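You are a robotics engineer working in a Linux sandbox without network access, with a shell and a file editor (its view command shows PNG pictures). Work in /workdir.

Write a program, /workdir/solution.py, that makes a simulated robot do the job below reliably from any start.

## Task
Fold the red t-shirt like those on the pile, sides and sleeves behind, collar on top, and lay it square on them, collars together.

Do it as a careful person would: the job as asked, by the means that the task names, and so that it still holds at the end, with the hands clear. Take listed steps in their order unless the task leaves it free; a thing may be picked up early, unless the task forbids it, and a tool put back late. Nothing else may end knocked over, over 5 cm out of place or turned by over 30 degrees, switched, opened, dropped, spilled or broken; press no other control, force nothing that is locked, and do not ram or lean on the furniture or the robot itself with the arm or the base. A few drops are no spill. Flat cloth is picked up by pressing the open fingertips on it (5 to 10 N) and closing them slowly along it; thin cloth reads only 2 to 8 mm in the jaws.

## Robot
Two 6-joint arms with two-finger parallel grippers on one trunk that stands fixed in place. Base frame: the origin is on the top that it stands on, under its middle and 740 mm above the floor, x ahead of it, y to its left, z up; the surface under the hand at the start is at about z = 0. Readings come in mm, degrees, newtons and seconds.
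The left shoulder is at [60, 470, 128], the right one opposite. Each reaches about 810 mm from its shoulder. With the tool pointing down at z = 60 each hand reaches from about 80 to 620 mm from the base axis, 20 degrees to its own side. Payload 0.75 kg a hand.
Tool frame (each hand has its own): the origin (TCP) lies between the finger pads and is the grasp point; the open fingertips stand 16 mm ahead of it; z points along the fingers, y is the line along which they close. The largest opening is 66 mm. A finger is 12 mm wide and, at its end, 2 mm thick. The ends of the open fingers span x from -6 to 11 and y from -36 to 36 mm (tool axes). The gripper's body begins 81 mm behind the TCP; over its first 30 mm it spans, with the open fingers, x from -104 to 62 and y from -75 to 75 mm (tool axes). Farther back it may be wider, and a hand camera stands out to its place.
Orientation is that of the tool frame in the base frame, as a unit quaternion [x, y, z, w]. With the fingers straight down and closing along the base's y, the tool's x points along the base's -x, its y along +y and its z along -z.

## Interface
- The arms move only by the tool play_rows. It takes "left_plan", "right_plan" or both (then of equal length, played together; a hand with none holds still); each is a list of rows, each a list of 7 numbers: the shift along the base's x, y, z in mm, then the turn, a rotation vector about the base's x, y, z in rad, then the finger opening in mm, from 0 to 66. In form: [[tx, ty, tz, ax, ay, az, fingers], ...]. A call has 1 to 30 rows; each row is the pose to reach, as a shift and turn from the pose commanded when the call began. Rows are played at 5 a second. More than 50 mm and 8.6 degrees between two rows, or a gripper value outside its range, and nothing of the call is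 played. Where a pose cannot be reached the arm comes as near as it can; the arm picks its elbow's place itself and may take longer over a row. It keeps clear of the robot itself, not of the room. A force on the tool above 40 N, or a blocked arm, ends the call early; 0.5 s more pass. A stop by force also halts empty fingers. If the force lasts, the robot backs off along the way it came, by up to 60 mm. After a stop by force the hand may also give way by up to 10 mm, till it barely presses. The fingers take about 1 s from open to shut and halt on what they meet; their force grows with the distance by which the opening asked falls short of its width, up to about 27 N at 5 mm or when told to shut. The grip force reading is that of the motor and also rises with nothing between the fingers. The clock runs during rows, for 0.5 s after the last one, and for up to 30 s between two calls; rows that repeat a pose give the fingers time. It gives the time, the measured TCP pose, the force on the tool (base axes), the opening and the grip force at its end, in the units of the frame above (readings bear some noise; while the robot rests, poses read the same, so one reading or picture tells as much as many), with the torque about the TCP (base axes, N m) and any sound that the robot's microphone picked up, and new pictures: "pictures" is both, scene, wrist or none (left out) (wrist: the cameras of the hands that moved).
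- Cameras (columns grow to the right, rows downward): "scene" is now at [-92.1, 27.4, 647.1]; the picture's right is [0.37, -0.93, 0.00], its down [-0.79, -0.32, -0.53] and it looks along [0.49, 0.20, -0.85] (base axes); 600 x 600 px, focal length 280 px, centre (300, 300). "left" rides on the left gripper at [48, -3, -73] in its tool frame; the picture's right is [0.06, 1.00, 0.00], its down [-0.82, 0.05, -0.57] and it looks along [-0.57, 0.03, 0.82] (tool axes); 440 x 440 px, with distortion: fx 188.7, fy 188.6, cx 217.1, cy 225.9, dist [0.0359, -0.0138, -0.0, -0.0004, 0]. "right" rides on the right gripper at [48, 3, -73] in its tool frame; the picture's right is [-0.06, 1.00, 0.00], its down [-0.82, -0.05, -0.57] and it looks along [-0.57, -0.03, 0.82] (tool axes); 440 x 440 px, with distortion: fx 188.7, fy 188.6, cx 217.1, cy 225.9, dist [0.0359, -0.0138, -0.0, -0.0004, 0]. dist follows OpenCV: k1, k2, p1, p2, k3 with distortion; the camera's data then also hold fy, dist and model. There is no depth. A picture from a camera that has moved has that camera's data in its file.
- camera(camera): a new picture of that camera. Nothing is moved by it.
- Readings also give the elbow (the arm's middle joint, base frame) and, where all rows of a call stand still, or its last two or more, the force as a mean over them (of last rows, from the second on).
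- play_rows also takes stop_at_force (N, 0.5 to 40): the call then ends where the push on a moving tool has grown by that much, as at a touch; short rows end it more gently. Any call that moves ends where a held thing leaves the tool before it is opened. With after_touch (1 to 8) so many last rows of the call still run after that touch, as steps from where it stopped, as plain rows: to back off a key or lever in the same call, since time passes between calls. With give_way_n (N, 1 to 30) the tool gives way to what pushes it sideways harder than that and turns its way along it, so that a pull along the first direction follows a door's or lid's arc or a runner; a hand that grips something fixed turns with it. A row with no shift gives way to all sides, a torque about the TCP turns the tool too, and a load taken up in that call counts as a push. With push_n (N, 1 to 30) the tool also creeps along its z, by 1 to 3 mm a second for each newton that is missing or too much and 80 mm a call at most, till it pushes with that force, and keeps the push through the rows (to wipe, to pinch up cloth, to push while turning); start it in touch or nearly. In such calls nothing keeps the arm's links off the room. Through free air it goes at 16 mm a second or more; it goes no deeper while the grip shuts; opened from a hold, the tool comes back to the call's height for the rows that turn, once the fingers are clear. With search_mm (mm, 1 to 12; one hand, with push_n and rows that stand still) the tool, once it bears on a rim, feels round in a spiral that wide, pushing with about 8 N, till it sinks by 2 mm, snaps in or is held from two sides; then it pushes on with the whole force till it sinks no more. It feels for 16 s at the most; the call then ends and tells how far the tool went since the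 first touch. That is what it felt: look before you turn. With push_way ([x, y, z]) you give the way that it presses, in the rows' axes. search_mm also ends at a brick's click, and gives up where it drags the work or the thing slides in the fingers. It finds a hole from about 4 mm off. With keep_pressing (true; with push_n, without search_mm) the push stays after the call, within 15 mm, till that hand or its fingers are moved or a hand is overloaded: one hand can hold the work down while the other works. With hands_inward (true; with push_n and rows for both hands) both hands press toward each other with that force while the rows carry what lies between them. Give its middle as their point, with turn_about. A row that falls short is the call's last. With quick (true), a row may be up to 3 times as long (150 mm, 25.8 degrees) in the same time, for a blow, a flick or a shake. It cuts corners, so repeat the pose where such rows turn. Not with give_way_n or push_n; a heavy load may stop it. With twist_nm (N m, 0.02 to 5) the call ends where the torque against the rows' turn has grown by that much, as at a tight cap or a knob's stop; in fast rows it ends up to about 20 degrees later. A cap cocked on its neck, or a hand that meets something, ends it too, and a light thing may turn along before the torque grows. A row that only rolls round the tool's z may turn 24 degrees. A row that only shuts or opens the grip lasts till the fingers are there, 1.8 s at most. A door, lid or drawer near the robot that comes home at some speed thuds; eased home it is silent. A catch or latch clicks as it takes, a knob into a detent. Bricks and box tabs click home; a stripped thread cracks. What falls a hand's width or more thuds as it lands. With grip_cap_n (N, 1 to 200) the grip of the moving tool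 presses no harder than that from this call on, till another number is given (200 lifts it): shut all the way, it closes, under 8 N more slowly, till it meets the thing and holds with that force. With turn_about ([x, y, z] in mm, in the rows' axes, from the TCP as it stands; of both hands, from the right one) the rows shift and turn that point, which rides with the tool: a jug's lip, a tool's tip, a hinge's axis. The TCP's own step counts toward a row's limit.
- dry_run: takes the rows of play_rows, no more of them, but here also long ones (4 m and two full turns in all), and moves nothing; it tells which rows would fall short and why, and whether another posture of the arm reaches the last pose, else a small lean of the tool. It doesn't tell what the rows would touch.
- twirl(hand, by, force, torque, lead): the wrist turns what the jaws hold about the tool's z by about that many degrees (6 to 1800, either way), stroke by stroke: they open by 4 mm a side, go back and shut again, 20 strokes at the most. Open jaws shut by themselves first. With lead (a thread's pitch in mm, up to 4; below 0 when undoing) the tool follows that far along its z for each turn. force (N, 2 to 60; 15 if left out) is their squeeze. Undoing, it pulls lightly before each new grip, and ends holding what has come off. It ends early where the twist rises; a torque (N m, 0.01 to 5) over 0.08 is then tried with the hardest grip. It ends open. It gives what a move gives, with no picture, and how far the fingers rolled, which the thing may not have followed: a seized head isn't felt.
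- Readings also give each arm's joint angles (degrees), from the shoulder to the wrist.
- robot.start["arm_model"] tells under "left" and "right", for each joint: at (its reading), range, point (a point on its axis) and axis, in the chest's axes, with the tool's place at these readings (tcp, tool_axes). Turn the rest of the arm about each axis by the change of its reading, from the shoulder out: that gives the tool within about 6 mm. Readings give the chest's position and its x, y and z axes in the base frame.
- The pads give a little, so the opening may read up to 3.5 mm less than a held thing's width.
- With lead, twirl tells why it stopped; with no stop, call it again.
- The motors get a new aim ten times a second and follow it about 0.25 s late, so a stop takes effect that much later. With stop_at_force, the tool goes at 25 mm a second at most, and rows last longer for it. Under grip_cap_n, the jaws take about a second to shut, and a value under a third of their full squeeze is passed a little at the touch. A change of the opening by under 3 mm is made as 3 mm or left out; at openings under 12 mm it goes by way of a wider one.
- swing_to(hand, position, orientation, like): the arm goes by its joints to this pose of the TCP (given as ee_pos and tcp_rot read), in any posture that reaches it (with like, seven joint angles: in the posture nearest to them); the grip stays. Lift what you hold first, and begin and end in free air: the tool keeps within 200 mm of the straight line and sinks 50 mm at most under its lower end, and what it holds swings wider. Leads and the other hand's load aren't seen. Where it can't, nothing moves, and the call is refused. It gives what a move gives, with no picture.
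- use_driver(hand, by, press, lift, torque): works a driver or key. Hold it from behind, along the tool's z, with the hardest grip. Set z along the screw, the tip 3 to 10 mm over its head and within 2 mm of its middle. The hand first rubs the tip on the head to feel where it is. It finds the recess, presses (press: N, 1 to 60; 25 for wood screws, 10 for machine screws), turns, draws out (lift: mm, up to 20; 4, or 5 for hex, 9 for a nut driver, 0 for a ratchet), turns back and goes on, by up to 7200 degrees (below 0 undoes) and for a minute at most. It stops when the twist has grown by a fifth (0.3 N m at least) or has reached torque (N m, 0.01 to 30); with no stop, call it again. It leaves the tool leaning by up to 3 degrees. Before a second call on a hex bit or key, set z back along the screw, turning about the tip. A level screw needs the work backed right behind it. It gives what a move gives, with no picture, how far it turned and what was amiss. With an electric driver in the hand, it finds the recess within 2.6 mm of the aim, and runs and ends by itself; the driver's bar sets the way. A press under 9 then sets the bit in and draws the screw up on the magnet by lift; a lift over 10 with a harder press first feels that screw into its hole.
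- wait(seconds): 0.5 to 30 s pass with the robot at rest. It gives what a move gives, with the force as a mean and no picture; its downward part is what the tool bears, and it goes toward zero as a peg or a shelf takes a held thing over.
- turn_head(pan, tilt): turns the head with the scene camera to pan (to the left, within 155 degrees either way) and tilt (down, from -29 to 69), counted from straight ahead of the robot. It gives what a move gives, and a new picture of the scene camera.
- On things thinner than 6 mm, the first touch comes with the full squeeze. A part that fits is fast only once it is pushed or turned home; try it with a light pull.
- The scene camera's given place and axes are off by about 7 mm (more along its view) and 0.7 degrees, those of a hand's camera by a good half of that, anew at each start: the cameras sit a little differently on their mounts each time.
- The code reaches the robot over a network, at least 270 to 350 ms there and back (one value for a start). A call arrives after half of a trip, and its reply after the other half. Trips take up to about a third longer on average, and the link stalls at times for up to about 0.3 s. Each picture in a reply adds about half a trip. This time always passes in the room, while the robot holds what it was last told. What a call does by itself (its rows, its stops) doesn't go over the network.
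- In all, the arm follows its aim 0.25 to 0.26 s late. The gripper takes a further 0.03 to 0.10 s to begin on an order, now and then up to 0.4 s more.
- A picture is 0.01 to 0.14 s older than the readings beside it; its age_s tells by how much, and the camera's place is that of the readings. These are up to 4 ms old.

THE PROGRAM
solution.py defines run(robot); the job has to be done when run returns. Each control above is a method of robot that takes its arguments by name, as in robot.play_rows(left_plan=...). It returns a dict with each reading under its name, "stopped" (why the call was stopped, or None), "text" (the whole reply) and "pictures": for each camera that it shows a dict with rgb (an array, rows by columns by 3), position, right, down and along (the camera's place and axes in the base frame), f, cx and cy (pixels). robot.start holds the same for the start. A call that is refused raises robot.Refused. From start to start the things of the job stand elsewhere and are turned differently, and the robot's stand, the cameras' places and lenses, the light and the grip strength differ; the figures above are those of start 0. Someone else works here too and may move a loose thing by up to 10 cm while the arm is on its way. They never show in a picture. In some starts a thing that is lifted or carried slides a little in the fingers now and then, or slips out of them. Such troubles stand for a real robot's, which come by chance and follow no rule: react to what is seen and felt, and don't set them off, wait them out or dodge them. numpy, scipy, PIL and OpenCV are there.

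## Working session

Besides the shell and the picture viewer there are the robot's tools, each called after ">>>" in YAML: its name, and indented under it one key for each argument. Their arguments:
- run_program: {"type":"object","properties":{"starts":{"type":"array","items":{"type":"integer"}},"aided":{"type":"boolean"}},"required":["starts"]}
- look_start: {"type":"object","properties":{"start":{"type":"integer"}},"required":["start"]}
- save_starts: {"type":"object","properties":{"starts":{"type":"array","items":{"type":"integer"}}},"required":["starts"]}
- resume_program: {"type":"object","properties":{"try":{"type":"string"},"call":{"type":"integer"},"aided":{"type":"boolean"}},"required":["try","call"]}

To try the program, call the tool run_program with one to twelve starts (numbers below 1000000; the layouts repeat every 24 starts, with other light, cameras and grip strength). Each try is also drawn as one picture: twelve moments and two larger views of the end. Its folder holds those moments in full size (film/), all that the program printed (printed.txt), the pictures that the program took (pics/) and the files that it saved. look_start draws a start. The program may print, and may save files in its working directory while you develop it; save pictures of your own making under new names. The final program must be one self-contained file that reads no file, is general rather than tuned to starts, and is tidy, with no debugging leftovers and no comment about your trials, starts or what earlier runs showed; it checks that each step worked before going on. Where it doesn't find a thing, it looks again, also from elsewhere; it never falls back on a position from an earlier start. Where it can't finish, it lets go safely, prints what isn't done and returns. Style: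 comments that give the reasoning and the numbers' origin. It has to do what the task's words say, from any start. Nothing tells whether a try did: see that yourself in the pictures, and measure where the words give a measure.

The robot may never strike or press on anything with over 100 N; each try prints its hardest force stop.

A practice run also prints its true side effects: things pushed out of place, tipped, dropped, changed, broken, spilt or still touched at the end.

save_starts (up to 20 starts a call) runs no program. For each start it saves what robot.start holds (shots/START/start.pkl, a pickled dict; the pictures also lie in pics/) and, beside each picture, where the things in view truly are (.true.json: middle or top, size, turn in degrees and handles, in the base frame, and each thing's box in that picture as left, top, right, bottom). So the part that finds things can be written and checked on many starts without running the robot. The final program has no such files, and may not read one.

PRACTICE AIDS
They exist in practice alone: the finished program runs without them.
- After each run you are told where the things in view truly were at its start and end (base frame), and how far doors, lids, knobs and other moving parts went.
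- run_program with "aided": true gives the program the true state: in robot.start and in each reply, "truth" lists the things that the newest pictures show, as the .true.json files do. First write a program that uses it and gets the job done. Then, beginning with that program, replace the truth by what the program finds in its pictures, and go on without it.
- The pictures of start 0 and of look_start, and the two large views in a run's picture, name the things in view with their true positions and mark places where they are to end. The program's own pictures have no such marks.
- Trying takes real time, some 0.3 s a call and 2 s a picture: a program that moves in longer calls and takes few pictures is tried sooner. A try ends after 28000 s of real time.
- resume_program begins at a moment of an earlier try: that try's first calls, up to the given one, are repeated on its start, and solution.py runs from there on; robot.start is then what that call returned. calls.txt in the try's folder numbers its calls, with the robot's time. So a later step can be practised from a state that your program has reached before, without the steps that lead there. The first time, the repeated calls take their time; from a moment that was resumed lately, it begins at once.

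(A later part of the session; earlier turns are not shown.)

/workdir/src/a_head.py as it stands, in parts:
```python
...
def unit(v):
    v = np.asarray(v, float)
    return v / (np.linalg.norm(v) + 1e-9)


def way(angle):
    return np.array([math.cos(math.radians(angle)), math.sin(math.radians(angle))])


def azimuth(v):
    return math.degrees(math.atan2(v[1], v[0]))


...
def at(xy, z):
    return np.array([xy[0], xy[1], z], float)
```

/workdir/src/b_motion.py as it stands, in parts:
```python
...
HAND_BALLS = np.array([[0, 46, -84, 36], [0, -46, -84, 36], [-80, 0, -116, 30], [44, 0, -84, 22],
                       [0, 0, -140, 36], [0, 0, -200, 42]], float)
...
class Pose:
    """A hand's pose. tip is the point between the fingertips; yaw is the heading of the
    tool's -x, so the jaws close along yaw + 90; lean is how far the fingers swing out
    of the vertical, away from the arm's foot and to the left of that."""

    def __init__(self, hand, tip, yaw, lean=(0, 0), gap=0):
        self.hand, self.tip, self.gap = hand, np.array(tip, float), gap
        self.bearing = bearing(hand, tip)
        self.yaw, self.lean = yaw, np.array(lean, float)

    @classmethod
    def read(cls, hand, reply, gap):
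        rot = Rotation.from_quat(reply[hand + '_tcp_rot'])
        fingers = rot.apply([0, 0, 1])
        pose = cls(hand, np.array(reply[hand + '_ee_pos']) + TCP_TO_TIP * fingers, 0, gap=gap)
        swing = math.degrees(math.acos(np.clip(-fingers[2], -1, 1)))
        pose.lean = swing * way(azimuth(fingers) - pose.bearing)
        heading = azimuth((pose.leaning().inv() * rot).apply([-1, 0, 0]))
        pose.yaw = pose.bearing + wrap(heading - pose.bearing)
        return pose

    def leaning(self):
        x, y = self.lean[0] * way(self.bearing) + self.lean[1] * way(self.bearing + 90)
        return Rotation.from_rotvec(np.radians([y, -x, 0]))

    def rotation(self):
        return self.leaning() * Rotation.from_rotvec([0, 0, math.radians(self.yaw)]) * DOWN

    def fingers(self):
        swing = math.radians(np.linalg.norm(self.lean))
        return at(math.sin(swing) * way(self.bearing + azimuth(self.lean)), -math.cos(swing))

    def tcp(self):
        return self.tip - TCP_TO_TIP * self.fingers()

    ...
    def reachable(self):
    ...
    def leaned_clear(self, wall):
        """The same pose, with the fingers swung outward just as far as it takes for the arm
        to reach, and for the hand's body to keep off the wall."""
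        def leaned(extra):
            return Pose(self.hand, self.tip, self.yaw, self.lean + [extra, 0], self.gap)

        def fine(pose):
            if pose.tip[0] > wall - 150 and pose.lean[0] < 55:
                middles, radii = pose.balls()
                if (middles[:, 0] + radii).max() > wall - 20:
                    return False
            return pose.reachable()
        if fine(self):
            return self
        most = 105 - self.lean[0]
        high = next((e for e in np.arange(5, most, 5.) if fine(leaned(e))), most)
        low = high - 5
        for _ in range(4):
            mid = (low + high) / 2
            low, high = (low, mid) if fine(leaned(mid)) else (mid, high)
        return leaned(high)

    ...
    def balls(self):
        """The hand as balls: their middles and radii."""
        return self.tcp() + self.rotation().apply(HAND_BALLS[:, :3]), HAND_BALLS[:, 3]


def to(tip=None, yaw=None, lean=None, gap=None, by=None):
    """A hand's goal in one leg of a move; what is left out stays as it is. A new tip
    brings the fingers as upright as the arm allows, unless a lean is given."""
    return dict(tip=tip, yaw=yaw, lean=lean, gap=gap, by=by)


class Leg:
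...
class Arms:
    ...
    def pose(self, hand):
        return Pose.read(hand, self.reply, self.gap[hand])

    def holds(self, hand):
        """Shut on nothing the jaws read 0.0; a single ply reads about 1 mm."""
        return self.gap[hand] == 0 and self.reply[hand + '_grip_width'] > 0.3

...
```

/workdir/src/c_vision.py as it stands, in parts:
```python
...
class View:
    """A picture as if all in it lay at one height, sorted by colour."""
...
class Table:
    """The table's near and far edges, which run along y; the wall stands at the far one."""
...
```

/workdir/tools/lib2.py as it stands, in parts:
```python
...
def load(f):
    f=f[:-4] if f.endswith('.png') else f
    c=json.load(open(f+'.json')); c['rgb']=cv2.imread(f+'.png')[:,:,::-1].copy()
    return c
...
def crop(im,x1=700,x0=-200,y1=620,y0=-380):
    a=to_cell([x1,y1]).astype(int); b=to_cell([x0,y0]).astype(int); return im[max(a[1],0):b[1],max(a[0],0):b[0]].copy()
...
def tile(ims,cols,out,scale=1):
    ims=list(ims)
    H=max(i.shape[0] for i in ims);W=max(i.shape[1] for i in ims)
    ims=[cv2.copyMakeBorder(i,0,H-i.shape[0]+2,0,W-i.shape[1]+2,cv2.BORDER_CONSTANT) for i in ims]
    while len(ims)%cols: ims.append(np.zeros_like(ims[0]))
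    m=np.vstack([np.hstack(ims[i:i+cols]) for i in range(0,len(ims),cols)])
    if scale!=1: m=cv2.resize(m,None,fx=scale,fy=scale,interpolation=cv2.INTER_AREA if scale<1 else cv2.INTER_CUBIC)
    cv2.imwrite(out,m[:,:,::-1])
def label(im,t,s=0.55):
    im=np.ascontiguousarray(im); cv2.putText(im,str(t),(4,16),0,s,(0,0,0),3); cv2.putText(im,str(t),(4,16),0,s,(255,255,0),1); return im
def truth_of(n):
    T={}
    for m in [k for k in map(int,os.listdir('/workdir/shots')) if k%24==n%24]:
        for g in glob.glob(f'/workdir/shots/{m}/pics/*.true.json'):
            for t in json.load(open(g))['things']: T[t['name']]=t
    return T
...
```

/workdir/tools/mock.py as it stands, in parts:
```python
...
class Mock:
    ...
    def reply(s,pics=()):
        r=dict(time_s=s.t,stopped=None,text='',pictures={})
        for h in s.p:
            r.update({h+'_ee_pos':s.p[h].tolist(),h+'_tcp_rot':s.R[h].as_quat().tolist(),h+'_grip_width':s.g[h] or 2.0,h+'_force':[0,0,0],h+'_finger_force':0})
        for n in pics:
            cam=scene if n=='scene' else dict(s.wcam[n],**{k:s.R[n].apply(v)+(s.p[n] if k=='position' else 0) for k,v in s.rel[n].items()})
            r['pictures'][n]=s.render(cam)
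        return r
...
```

```bash
cd /workdir && mkdir -p out && cat > /tmp/m.py <<'E'
exec(open('/workdir/tools/lib2.py').read())
ims=[]
for n,idx in ((16,[3,4,5,6]),(0,[3,5,6,9]),(4,[3,5,6,9]),(7,[3,5,6,9])):
    d=f'/workdir/runs/008_start{n}'; fs=sorted(glob.glob(d+'/pics/*_scene.png')); T=Table(View(load(fs[1])))
    for i in idx:
        v=View(load(fs[i+1]),3,T); ims.append(label(crop(np.clip(v.rgb**0.8*200,0,255).astype(np.uint8),640,0,560,-200),f'{n} {os.path.basename(fs[i+1])[:3]}'))
tile(ims,4,'out/a.png')
E
python3 /tmp/m.py
```

```text
(no output)
```

View /workdir/out/a.png

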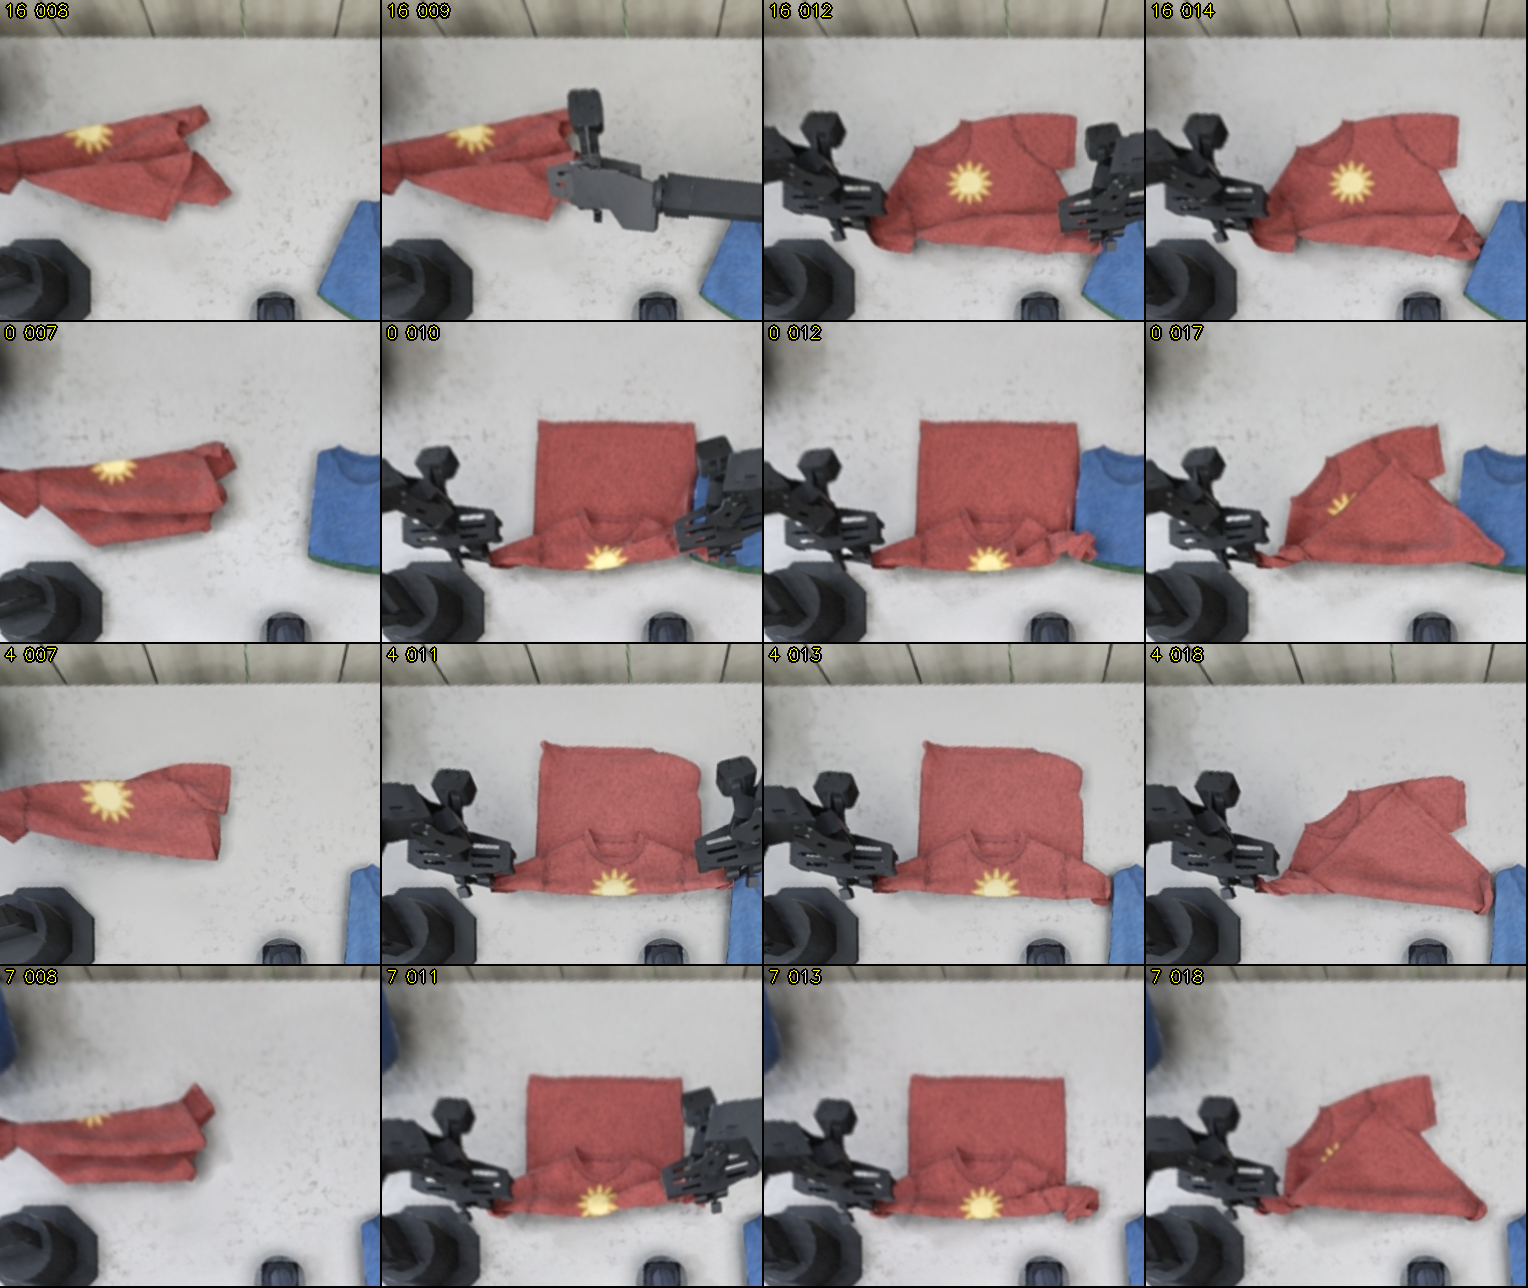

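```bash
cd /workdir && cat > /tmp/m.py <<'E'
exec(open('/workdir/tools/lib2.py').read())
for n in range(24):
    T=truth_of(n); b=T.get('folded blue t-shirt'); 
    o={k:(v['centre'][:2],v.get('size',[0])[0]) for k,v in T.items() if 't-shirt' not in k}
    print(n,b['centre'][:2],b['yaw']+90 if b else None,[(k[:5],int(v[0][0]),int(v[0][1]),int(v[1])) for k,v in o.items()])
E
python3 /tmp/m.py; ls runs/008_start16/film; python3 -c "
import cv2; im=cv2.imread('/workdir/runs/008_start16/film.png'); print(im.shape)"
```

```text
0 [255.0, -141.0] -9.0 [('softe', 600, -510, 80), ('laund', 610, -400, 84), ('plast', 540, 650, 220)]
1 [118.0, -197.0] 11.0 [('softe', 550, -560, 80), ('laund', 560, -450, 84), ('plast', 490, 600, 220)]
2 [176.0, -184.0] 26.0 [('softe', 500, -510, 80), ('laund', 510, -400, 84), ('plast', 440, 650, 220)]
3 [182.0, -163.0] -2.0 [('softe', 600, -510, 80), ('laund', 610, -400, 84), ('plast', 540, 650, 220)]
4 [79.0, -213.0] -7.0 [('softe', 500, -510, 80), ('laund', 510, -400, 84)]
00_0s.png
01_7s.png
02_21s.png
03_33s.png
04_48s.png
05_61s.png
06_73s.png
07_85s.png
08_100s.png
09_114s.png
10_124s.png
11_131s.png
(1000, 1280, 3)Traceback (most recent call last):
  File "/tmp/m.py", line 5, in <module>
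    print(n,b['centre'][:2],b['yaw']+90 if b else None,[(k[:5],int(v[0][0]),int(v[0][1]),int(v[1])) for k,v in o.items()])
            ~^^^^^^^^^^
TypeError: 'NoneType' object is not subscriptable
```

```bash
cd /workdir && cat > /tmp/m.py <<'E'
exec(open('/workdir/tools/lib2.py').read())
d='/workdir/runs/008_start16/pics/'
ims=[cv2.imread(d+f)[:,:,::-1] for f in ('016_right.png','028_left.png','033_left.png','038_left.png')]
ims+= [cv2.resize(cv2.imread(d+f)[170:390,170:390,::-1],(440,440),interpolation=cv2.INTER_CUBIC) for f in ('022_scene.png','027_scene.png','032_scene.png','043_scene.png')]
tile(ims,4,'out/a.png')
E
python3 /tmp/m.py
```

```text
(no output)
```

View /workdir/out/a.png

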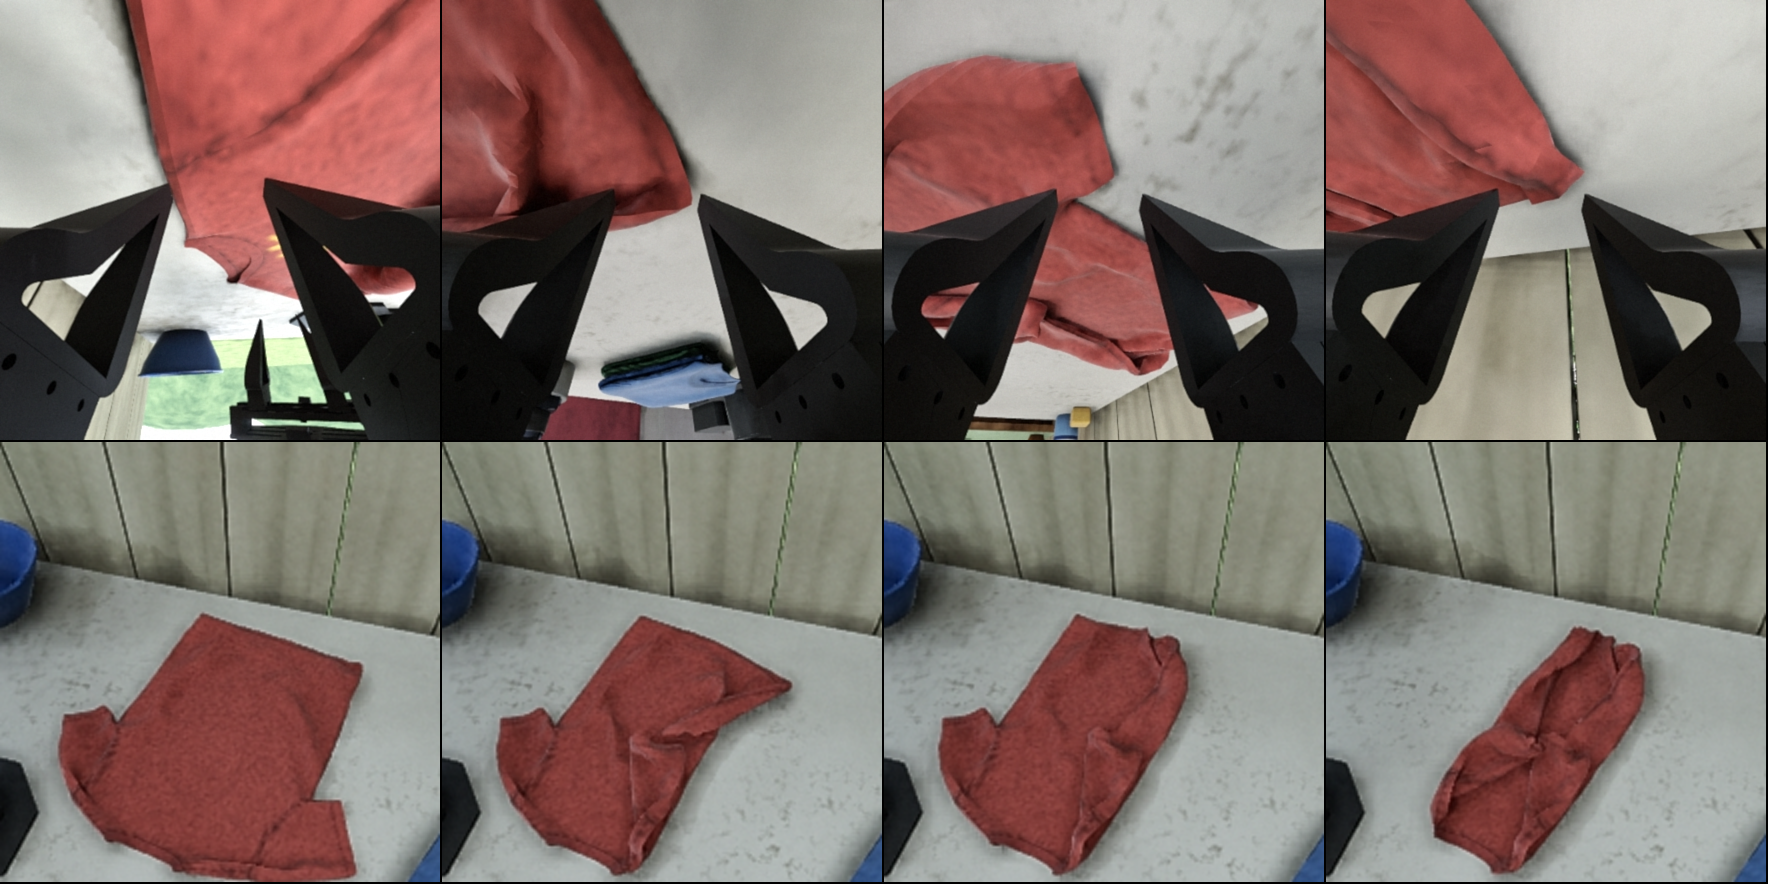

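```bash
cd /workdir && cat > /tmp/m.py <<'E'
exec(open('/workdir/tools/lib2.py').read())
for n in range(24):
    T=truth_of(n); b=T.get('folded blue t-shirt') or T.get('folded green t-shirt')
    o={k:(v['centre'][:2],v.get('size',[0])[0]) for k,v in T.items() if 't-shirt' not in k}
    print(n,b and (b['centre'][:2],b['yaw']+90),[(k[:3],int(v[0][0]),int(v[0][1])) for k,v in o.items()])
E
python3 /tmp/m.py; cat dev/base1.py | head -60; cat runs/008_start6/log.txt | cut -c1-250
```

```text
0 ([255.0, -141.0], -9.0) [('sof', 600, -510), ('lau', 610, -400), ('pla', 540, 650)]
1 ([118.0, -197.0], 11.0) [('sof', 550, -560), ('lau', 560, -450), ('pla', 490, 600)]
2 ([176.0, -184.0], 26.0) [('sof', 500, -510), ('lau', 510, -400), ('pla', 440, 650)]
3 ([182.0, -163.0], -2.0) [('sof', 600, -510), ('lau', 610, -400), ('pla', 540, 650)]
4 ([79.0, -213.0], -7.0) [('sof', 500, -510), ('lau', 510, -400)]
5 None [('sof', 550, -460), ('lau', 560, -350)]
6 ([215.0, -131.0], 14.0) [('sof', 550, -510), ('lau', 560, -400), ('pla', 490, 650)]
7 None [('sof', 550, -560), ('lau', 560, -450), ('pla', 490, 600)]
8 ([134.0, -191.0], 19.0) [('sof', 550, -460), ('lau', 560, -350), ('pla', 490, 700)]
9 None [('sof', 500, -510), ('lau', 510, -400), ('pla', 440, 650)]
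10 ([70.0, -214.0], 2.0) [('sof', 550, -560), ('lau', 560, -450)]
11 ([78.0, -225.0], 3.0) [('sof', 600, -510), ('lau', 610, -400), ('pla', 540, 650)]
12 None [('sof', 500, -510), ('lau', 510, -400), ('pla', 440, 650)]
13 None [('sof', 450, -560), ('lau', 460, -450), ('pla', 390, 600)]
14 ([185.0, -183.0], 23.0) [('sof', 550, -460), ('lau', 560, -350), ('pla', 490, 700)]
15 ([213.0, -150.0], 9.0) [('sof', 550, -560), ('lau', 560, -450)]
16 ([107.0, -203.0], -28.0) [('sof', 500, -510), ('lau', 510, -400)]
17 ([243.0, -93.0], -23.0) [('sof', 600, -510), ('lau', 610, -400), ('pla', 540, 650)]
18 ([138.0, -198.0], 22.0) [('sof', 550, -560), ('lau', 560, -450), ('pla', 490, 600)]
19 None [('sof', 550, -460), ('lau', 560, -350), ('pla', 490, 700)]
20 None [('sof', 450, -560), ('lau', 460, -450), ('pla', 390, 600)]
21 ([208.0, -114.0], 2.0) [('sof', 600, -510), ('lau', 610, -400), ('pla', 540, 650)]
22 None [('sof', 550, -460), ('lau', 560, -350), ('pla', 490, 700)]
23 ([104.0, -200.0], 21.0) [('sof', 550, -560), ('lau', 560, -450), ('pla', 490, 600)]
import time, math, pickle
import numpy as np
import cv2
from scipy.spatial.transform import Rotation as Rot, Slerp

HANDS = ('left', 'right')
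SHOULDER = {'left': np.array([60., 470, 128]), 'right': np.array([60., -470, 128])}
DOWN = Rot.from_quat([0, 1, 0, 0])
def unit(v):
    v = np.asarray(v, float); return v / (np.linalg.norm(v) + 1e-12)
def down(yaw=0.0):
    return Rot.from_euler('z', yaw, degrees=True) * DOWN
def bearing(h, p):
    d = np.asarray(p)[:2] - SHOULDER[h][:2]
    return math.degrees(math.atan2(d[1], d[0]))
def tool(h, p, tilt=0, roll=0, head=None):
    """fingers point down, lifted by tilt away from the arm's foot; roll about the fingers"""
    b = bearing(h, p) if head is None else head
    return Rot.from_euler('z', b, degrees=True) * Rot.from_euler('y', -tilt, degrees=True) * Rot.from_euler('z', roll, degrees=True) * DOWN
def ik(h, p, R):
    M = R.as_matrix()
    w = np.asarray(p, float) - 199.7 * M[:, 2] - SHOULDER[h]
    q1 = math.atan2(w[1], w[0]); r = math.hypot(w[0], w[1]); d = math.hypot(r, w[2])
    if d > 604: return None
    a = math.acos(np.clip((305.9**2 + d*d - 300**2) / (2*305.9*d), -1, 1))
    e = math.acos(np.clip((305.9**2 + 300**2 - d*d) / (2*305.9*300), -1, 1))
    up = math.atan2(r, w[2]) - a
    fore = up + math.pi - e
    F = (Rot.from_euler('z', q1) * Rot.from_euler('y', fore)).as_matrix()
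    L = F.T @ M
    q5 = math.atan2(L[1, 2], L[0, 2]); q6 = math.acos(np.clip(L[2, 2], -1, 1)); q7 = math.atan2(L[2, 1], -L[2, 0])
    q = np.degrees([q1, up, fore - up, q5, q6, q7]); q[1] -= 11.3; q[2] += 11.3
    return q

class Bot:
    def __init__(s, robot):
        s.r = robot; s.last = robot.start
        s.grip = {h: min(66, max(0, robot.start[h + '_grip_width'])) for h in HANDS}
        s.cmd = {h: (s.pos(h), s.rot(h)) for h in HANDS}
        s.t0 = time.time(); s.truth = None
    def pos(s, h): return np.array(s.last[h + '_ee_pos'], float)
    def rot(s, h): return Rot.from_quat(s.last[h + '_tcp_rot'])
    def take(s, r):
        s.last = r
        for t in r.get('truth') or []:
            if t['name'].startswith('red'): s.truth = t
        return r
    def go(s, *legs, quick=False, pictures=None, **kw):
        """legs: dicts {hand: (p, R, grip), 'v': mm/s, 'rows': least rows}"""
        lim = (145, 25) if quick else (48, 8.3)
        hands = [h for h in HANDS if any(h in l for l in legs)]
        cur = {h: (*s.cmd[h], s.grip[h]) for h in hands}
        rows = []
        for l in legs:
            to = {}
            n = l.get('rows', 1)
            for h in hands:
                g = l.get(h, (None, None, None))
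                to[h] = (cur[h][0] if g[0] is None else np.array(g[0], float), cur[h][1] if g[1] is None else g[1], cur[h][2] if g[2] is None else g[2])
                n = max(n, math.ceil(np.linalg.norm(to[h][0] - cur[h][0]) / min(lim[0], l.get('v', 1e9) / 5) - 1e-6),
  0.0 #0 layout 6 key 4
  1.3 #1 table -138.0 620.0
  6.1 #3 pinch left [135. 340.] yaw -32 [0. 0.] guess [0. 0.] shift [  2. -10.]
  7.5 #4 stopped None ["left hand out of reach, approached as far as the arm can: row 1 (row 1: the arm would meet the robot's body; short by 10.0 mm and 0.0 degrees)"]
  7.5 #4 pinched real 16 l [137. 335.  27.] F[0. 0. 4.] w48.0/0.1 [[85, 237, 2], [124, 208, 1], [154, 133, 1], [149, 328, 4]] [185.0, 233.0, 2.0] 0.21
 15.4 #6 SETBACK the cloth slipped out
```

```bash
cd /workdir && cp -r src dev/src_008 && python3 - <<'E'
import re
s=open('src/b_motion.py').read()
s=s.replace('''    tool's -x, so the jaws close along yaw + 90; lean is how far the fingers swing out
    of the vertical, away from the arm's foot and to the left of that."""''','''    tool's -x, so the jaws close along yaw + 90; lean is how many degrees the fingers
    swing out of the vertical, toward x and y."""''')
s=s.replace("pose.lean = swing * way(azimuth(fingers) - pose.bearing)","pose.lean = swing * unit(fingers[:2])")
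s=s.replace('''        x, y = self.lean[0] * way(self.bearing) + self.lean[1] * way(self.bearing + 90)
        return Rotation.from_rotvec(np.radians([y, -x, 0]))''','''        return Rotation.from_rotvec(np.radians([self.lean[1], -self.lean[0], 0]))''')
s=s.replace("return at(math.sin(swing) * way(self.bearing + azimuth(self.lean)), -math.cos(swing))","return at(math.sin(swing) * unit(self.lean), -math.cos(swing))")
s=s.replace("self.lean + [extra, 0], self.gap)","self.lean + extra * way(self.bearing), self.gap)")
s=s.replace('''            if pose.tip[0] > wall - 150 and pose.lean[0] < 55:
                middles, radii = pose.balls()
                if (middles[:, 0] + radii).max() > wall - 20:
                    return False
            return pose.reachable()''','''            at_wall = pose.tip[0] > wall - 250 and np.linalg.norm(pose.lean) < 55 and pose.foremost() > wall - 20
            return pose.reachable() and not at_wall''')
s=s.replace("most = 105 - self.lean[0]","most = 105 - self.lean @ way(self.bearing)")
s=s.replace('''        return self.tcp() + self.rotation().apply(HAND_BALLS[:, :3]), HAND_BALLS[:, 3]
''','''        return self.tcp() + self.rotation().apply(HAND_BALLS[:, :3]), HAND_BALLS[:, 3]

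    def foremost(self):
        middles, radii = self.balls()
        return (middles[:, 0] + radii).max()

    def raised(self, by):
        return Pose(self.hand, self.tip + [0, 0, by], self.yaw, self.lean, self.gap)
''')
s=s.replace('''        """Shut on nothing the jaws read 0.0; a single ply reads about 1 mm."""
        return self.gap[hand] == 0 and self.reply[hand + '_grip_width'] > 0.3''','''        """Shut on nothing the jaws read 0.0; a single ply reads about 1 mm."""
        return self.gap[hand] == 0 and 0.3 < self.reply[hand + '_grip_width'] < 25''')
open('src/b_motion.py','w').write(s)
E
grep -n "lean" src/b_motion.py | head -40; grep -h "stopped" runs/008_*/log.txt | cut -c1-260; grep -h "pinched" runs/008_*/log.txt | grep -o "w[0-9.]*/[0-9.]*" | tr '\n' ' '
```

```text
25:    tool's -x, so the jaws close along yaw + 90; lean is how many degrees the fingers
28:    def __init__(self, hand, tip, yaw, lean=(0, 0), gap=0):
31:        self.yaw, self.lean = yaw, np.array(lean, float)
39:        pose.lean = swing * unit(fingers[:2])
40:        heading = azimuth((pose.leaning().inv() * rot).apply([-1, 0, 0]))
44:    def leaning(self):
45:        return Rotation.from_rotvec(np.radians([self.lean[1], -self.lean[0], 0]))
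48:        return self.leaning() * Rotation.from_rotvec([0, 0, math.radians(self.yaw)]) * DOWN
51:        swing = math.radians(np.linalg.norm(self.lean))
52:        return at(math.sin(swing) * unit(self.lean), -math.cos(swing))
69:    def leaned_clear(self, wall):
72:        def leaned(extra):
73:            return Pose(self.hand, self.tip, self.yaw, self.lean + extra * way(self.bearing), self.gap)
76:            at_wall = pose.tip[0] > wall - 250 and np.linalg.norm(pose.lean) < 55 and pose.foremost() > wall - 20
80:        most = 105 - self.lean @ way(self.bearing)
81:        high = next((e for e in np.arange(5, most, 5.) if fine(leaned(e))), most)
85:            low, high = (low, mid) if fine(leaned(mid)) else (mid, high)
86:        return leaned(high)
95:        pose = Pose(self.hand, tip, mix(self.yaw, goal.yaw), mix(self.lean, goal.lean), goal.gap)
108:        return Pose(self.hand, self.tip + [0, 0, by], self.yaw, self.lean, self.gap)
111:def to(tip=None, yaw=None, lean=None, gap=None, by=None):
113:    brings the fingers as upright as the arm allows, unless a lean is given."""
114:    return dict(tip=tip, yaw=yaw, lean=lean, gap=gap, by=by)
142:        pose = Pose(now.hand, tip, pick('yaw', now.yaw), pick('lean', now.lean if goal['tip'] is None else (0, 0)),
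144:        return pose.toward(pose, 1).leaned_clear(self.wall)
154:            rows = [start] + [{h: start[h].toward(end[h], p, leg.swing).leaned_clear(self.wall) for h in start}
  7.5 #4 stopped None ["left hand out of reach, approached as far as the arm can: row 1 (row 1: the arm would meet the robot's body; short by 10.0 mm and 0.0 degrees)"]
  7.4 #4 stopped None ["left hand out of reach, approached as far as the arm can: row 1 (row 1: the arm would meet the robot's body; short by 10.0 mm and 0.0 degrees)"]
w2.5/26.6 w3.0/27.2 w2.8/27.0 w4.0/8.0 w3.5/26.9 w3.5/19.9 w0.0/16.2 w3.2/27.6 w0.0/24.9 w2.3/26.7 w0.0/21.2 w2.3/31.0 w2.3/31.4 w2.3/31.0 w2.9/6.1 w3.6/8.9 w2.9/33.2 w3.9/10.8 w2.9/33.5 w2.5/33.0 w2.7/33.2 w4.5/7.4 w4.2/3.8 w3.1/17.2 w4.5/3.8 w3.5/20.8 w2.4/21.1 w0.0/15.3 w3.4/5.2 w3.2/33.0 w3.1/13.5 w3.4/14.4 w0.0/25.6 w2.3/29.9 w3.2/12.7 w3.0/33.0 w2.7/33.6 w4.2/33.1 w3.6/13.6 w3.4/33.2 w0.0/25.0 w48.0/0.1 w4.0/9.3 w2.6/27.5 w2.8/28.2 w2.2/9.2 w4.2/27.9 w3.2/28.2 w3.2/12.0 w48.0/0.0 
```

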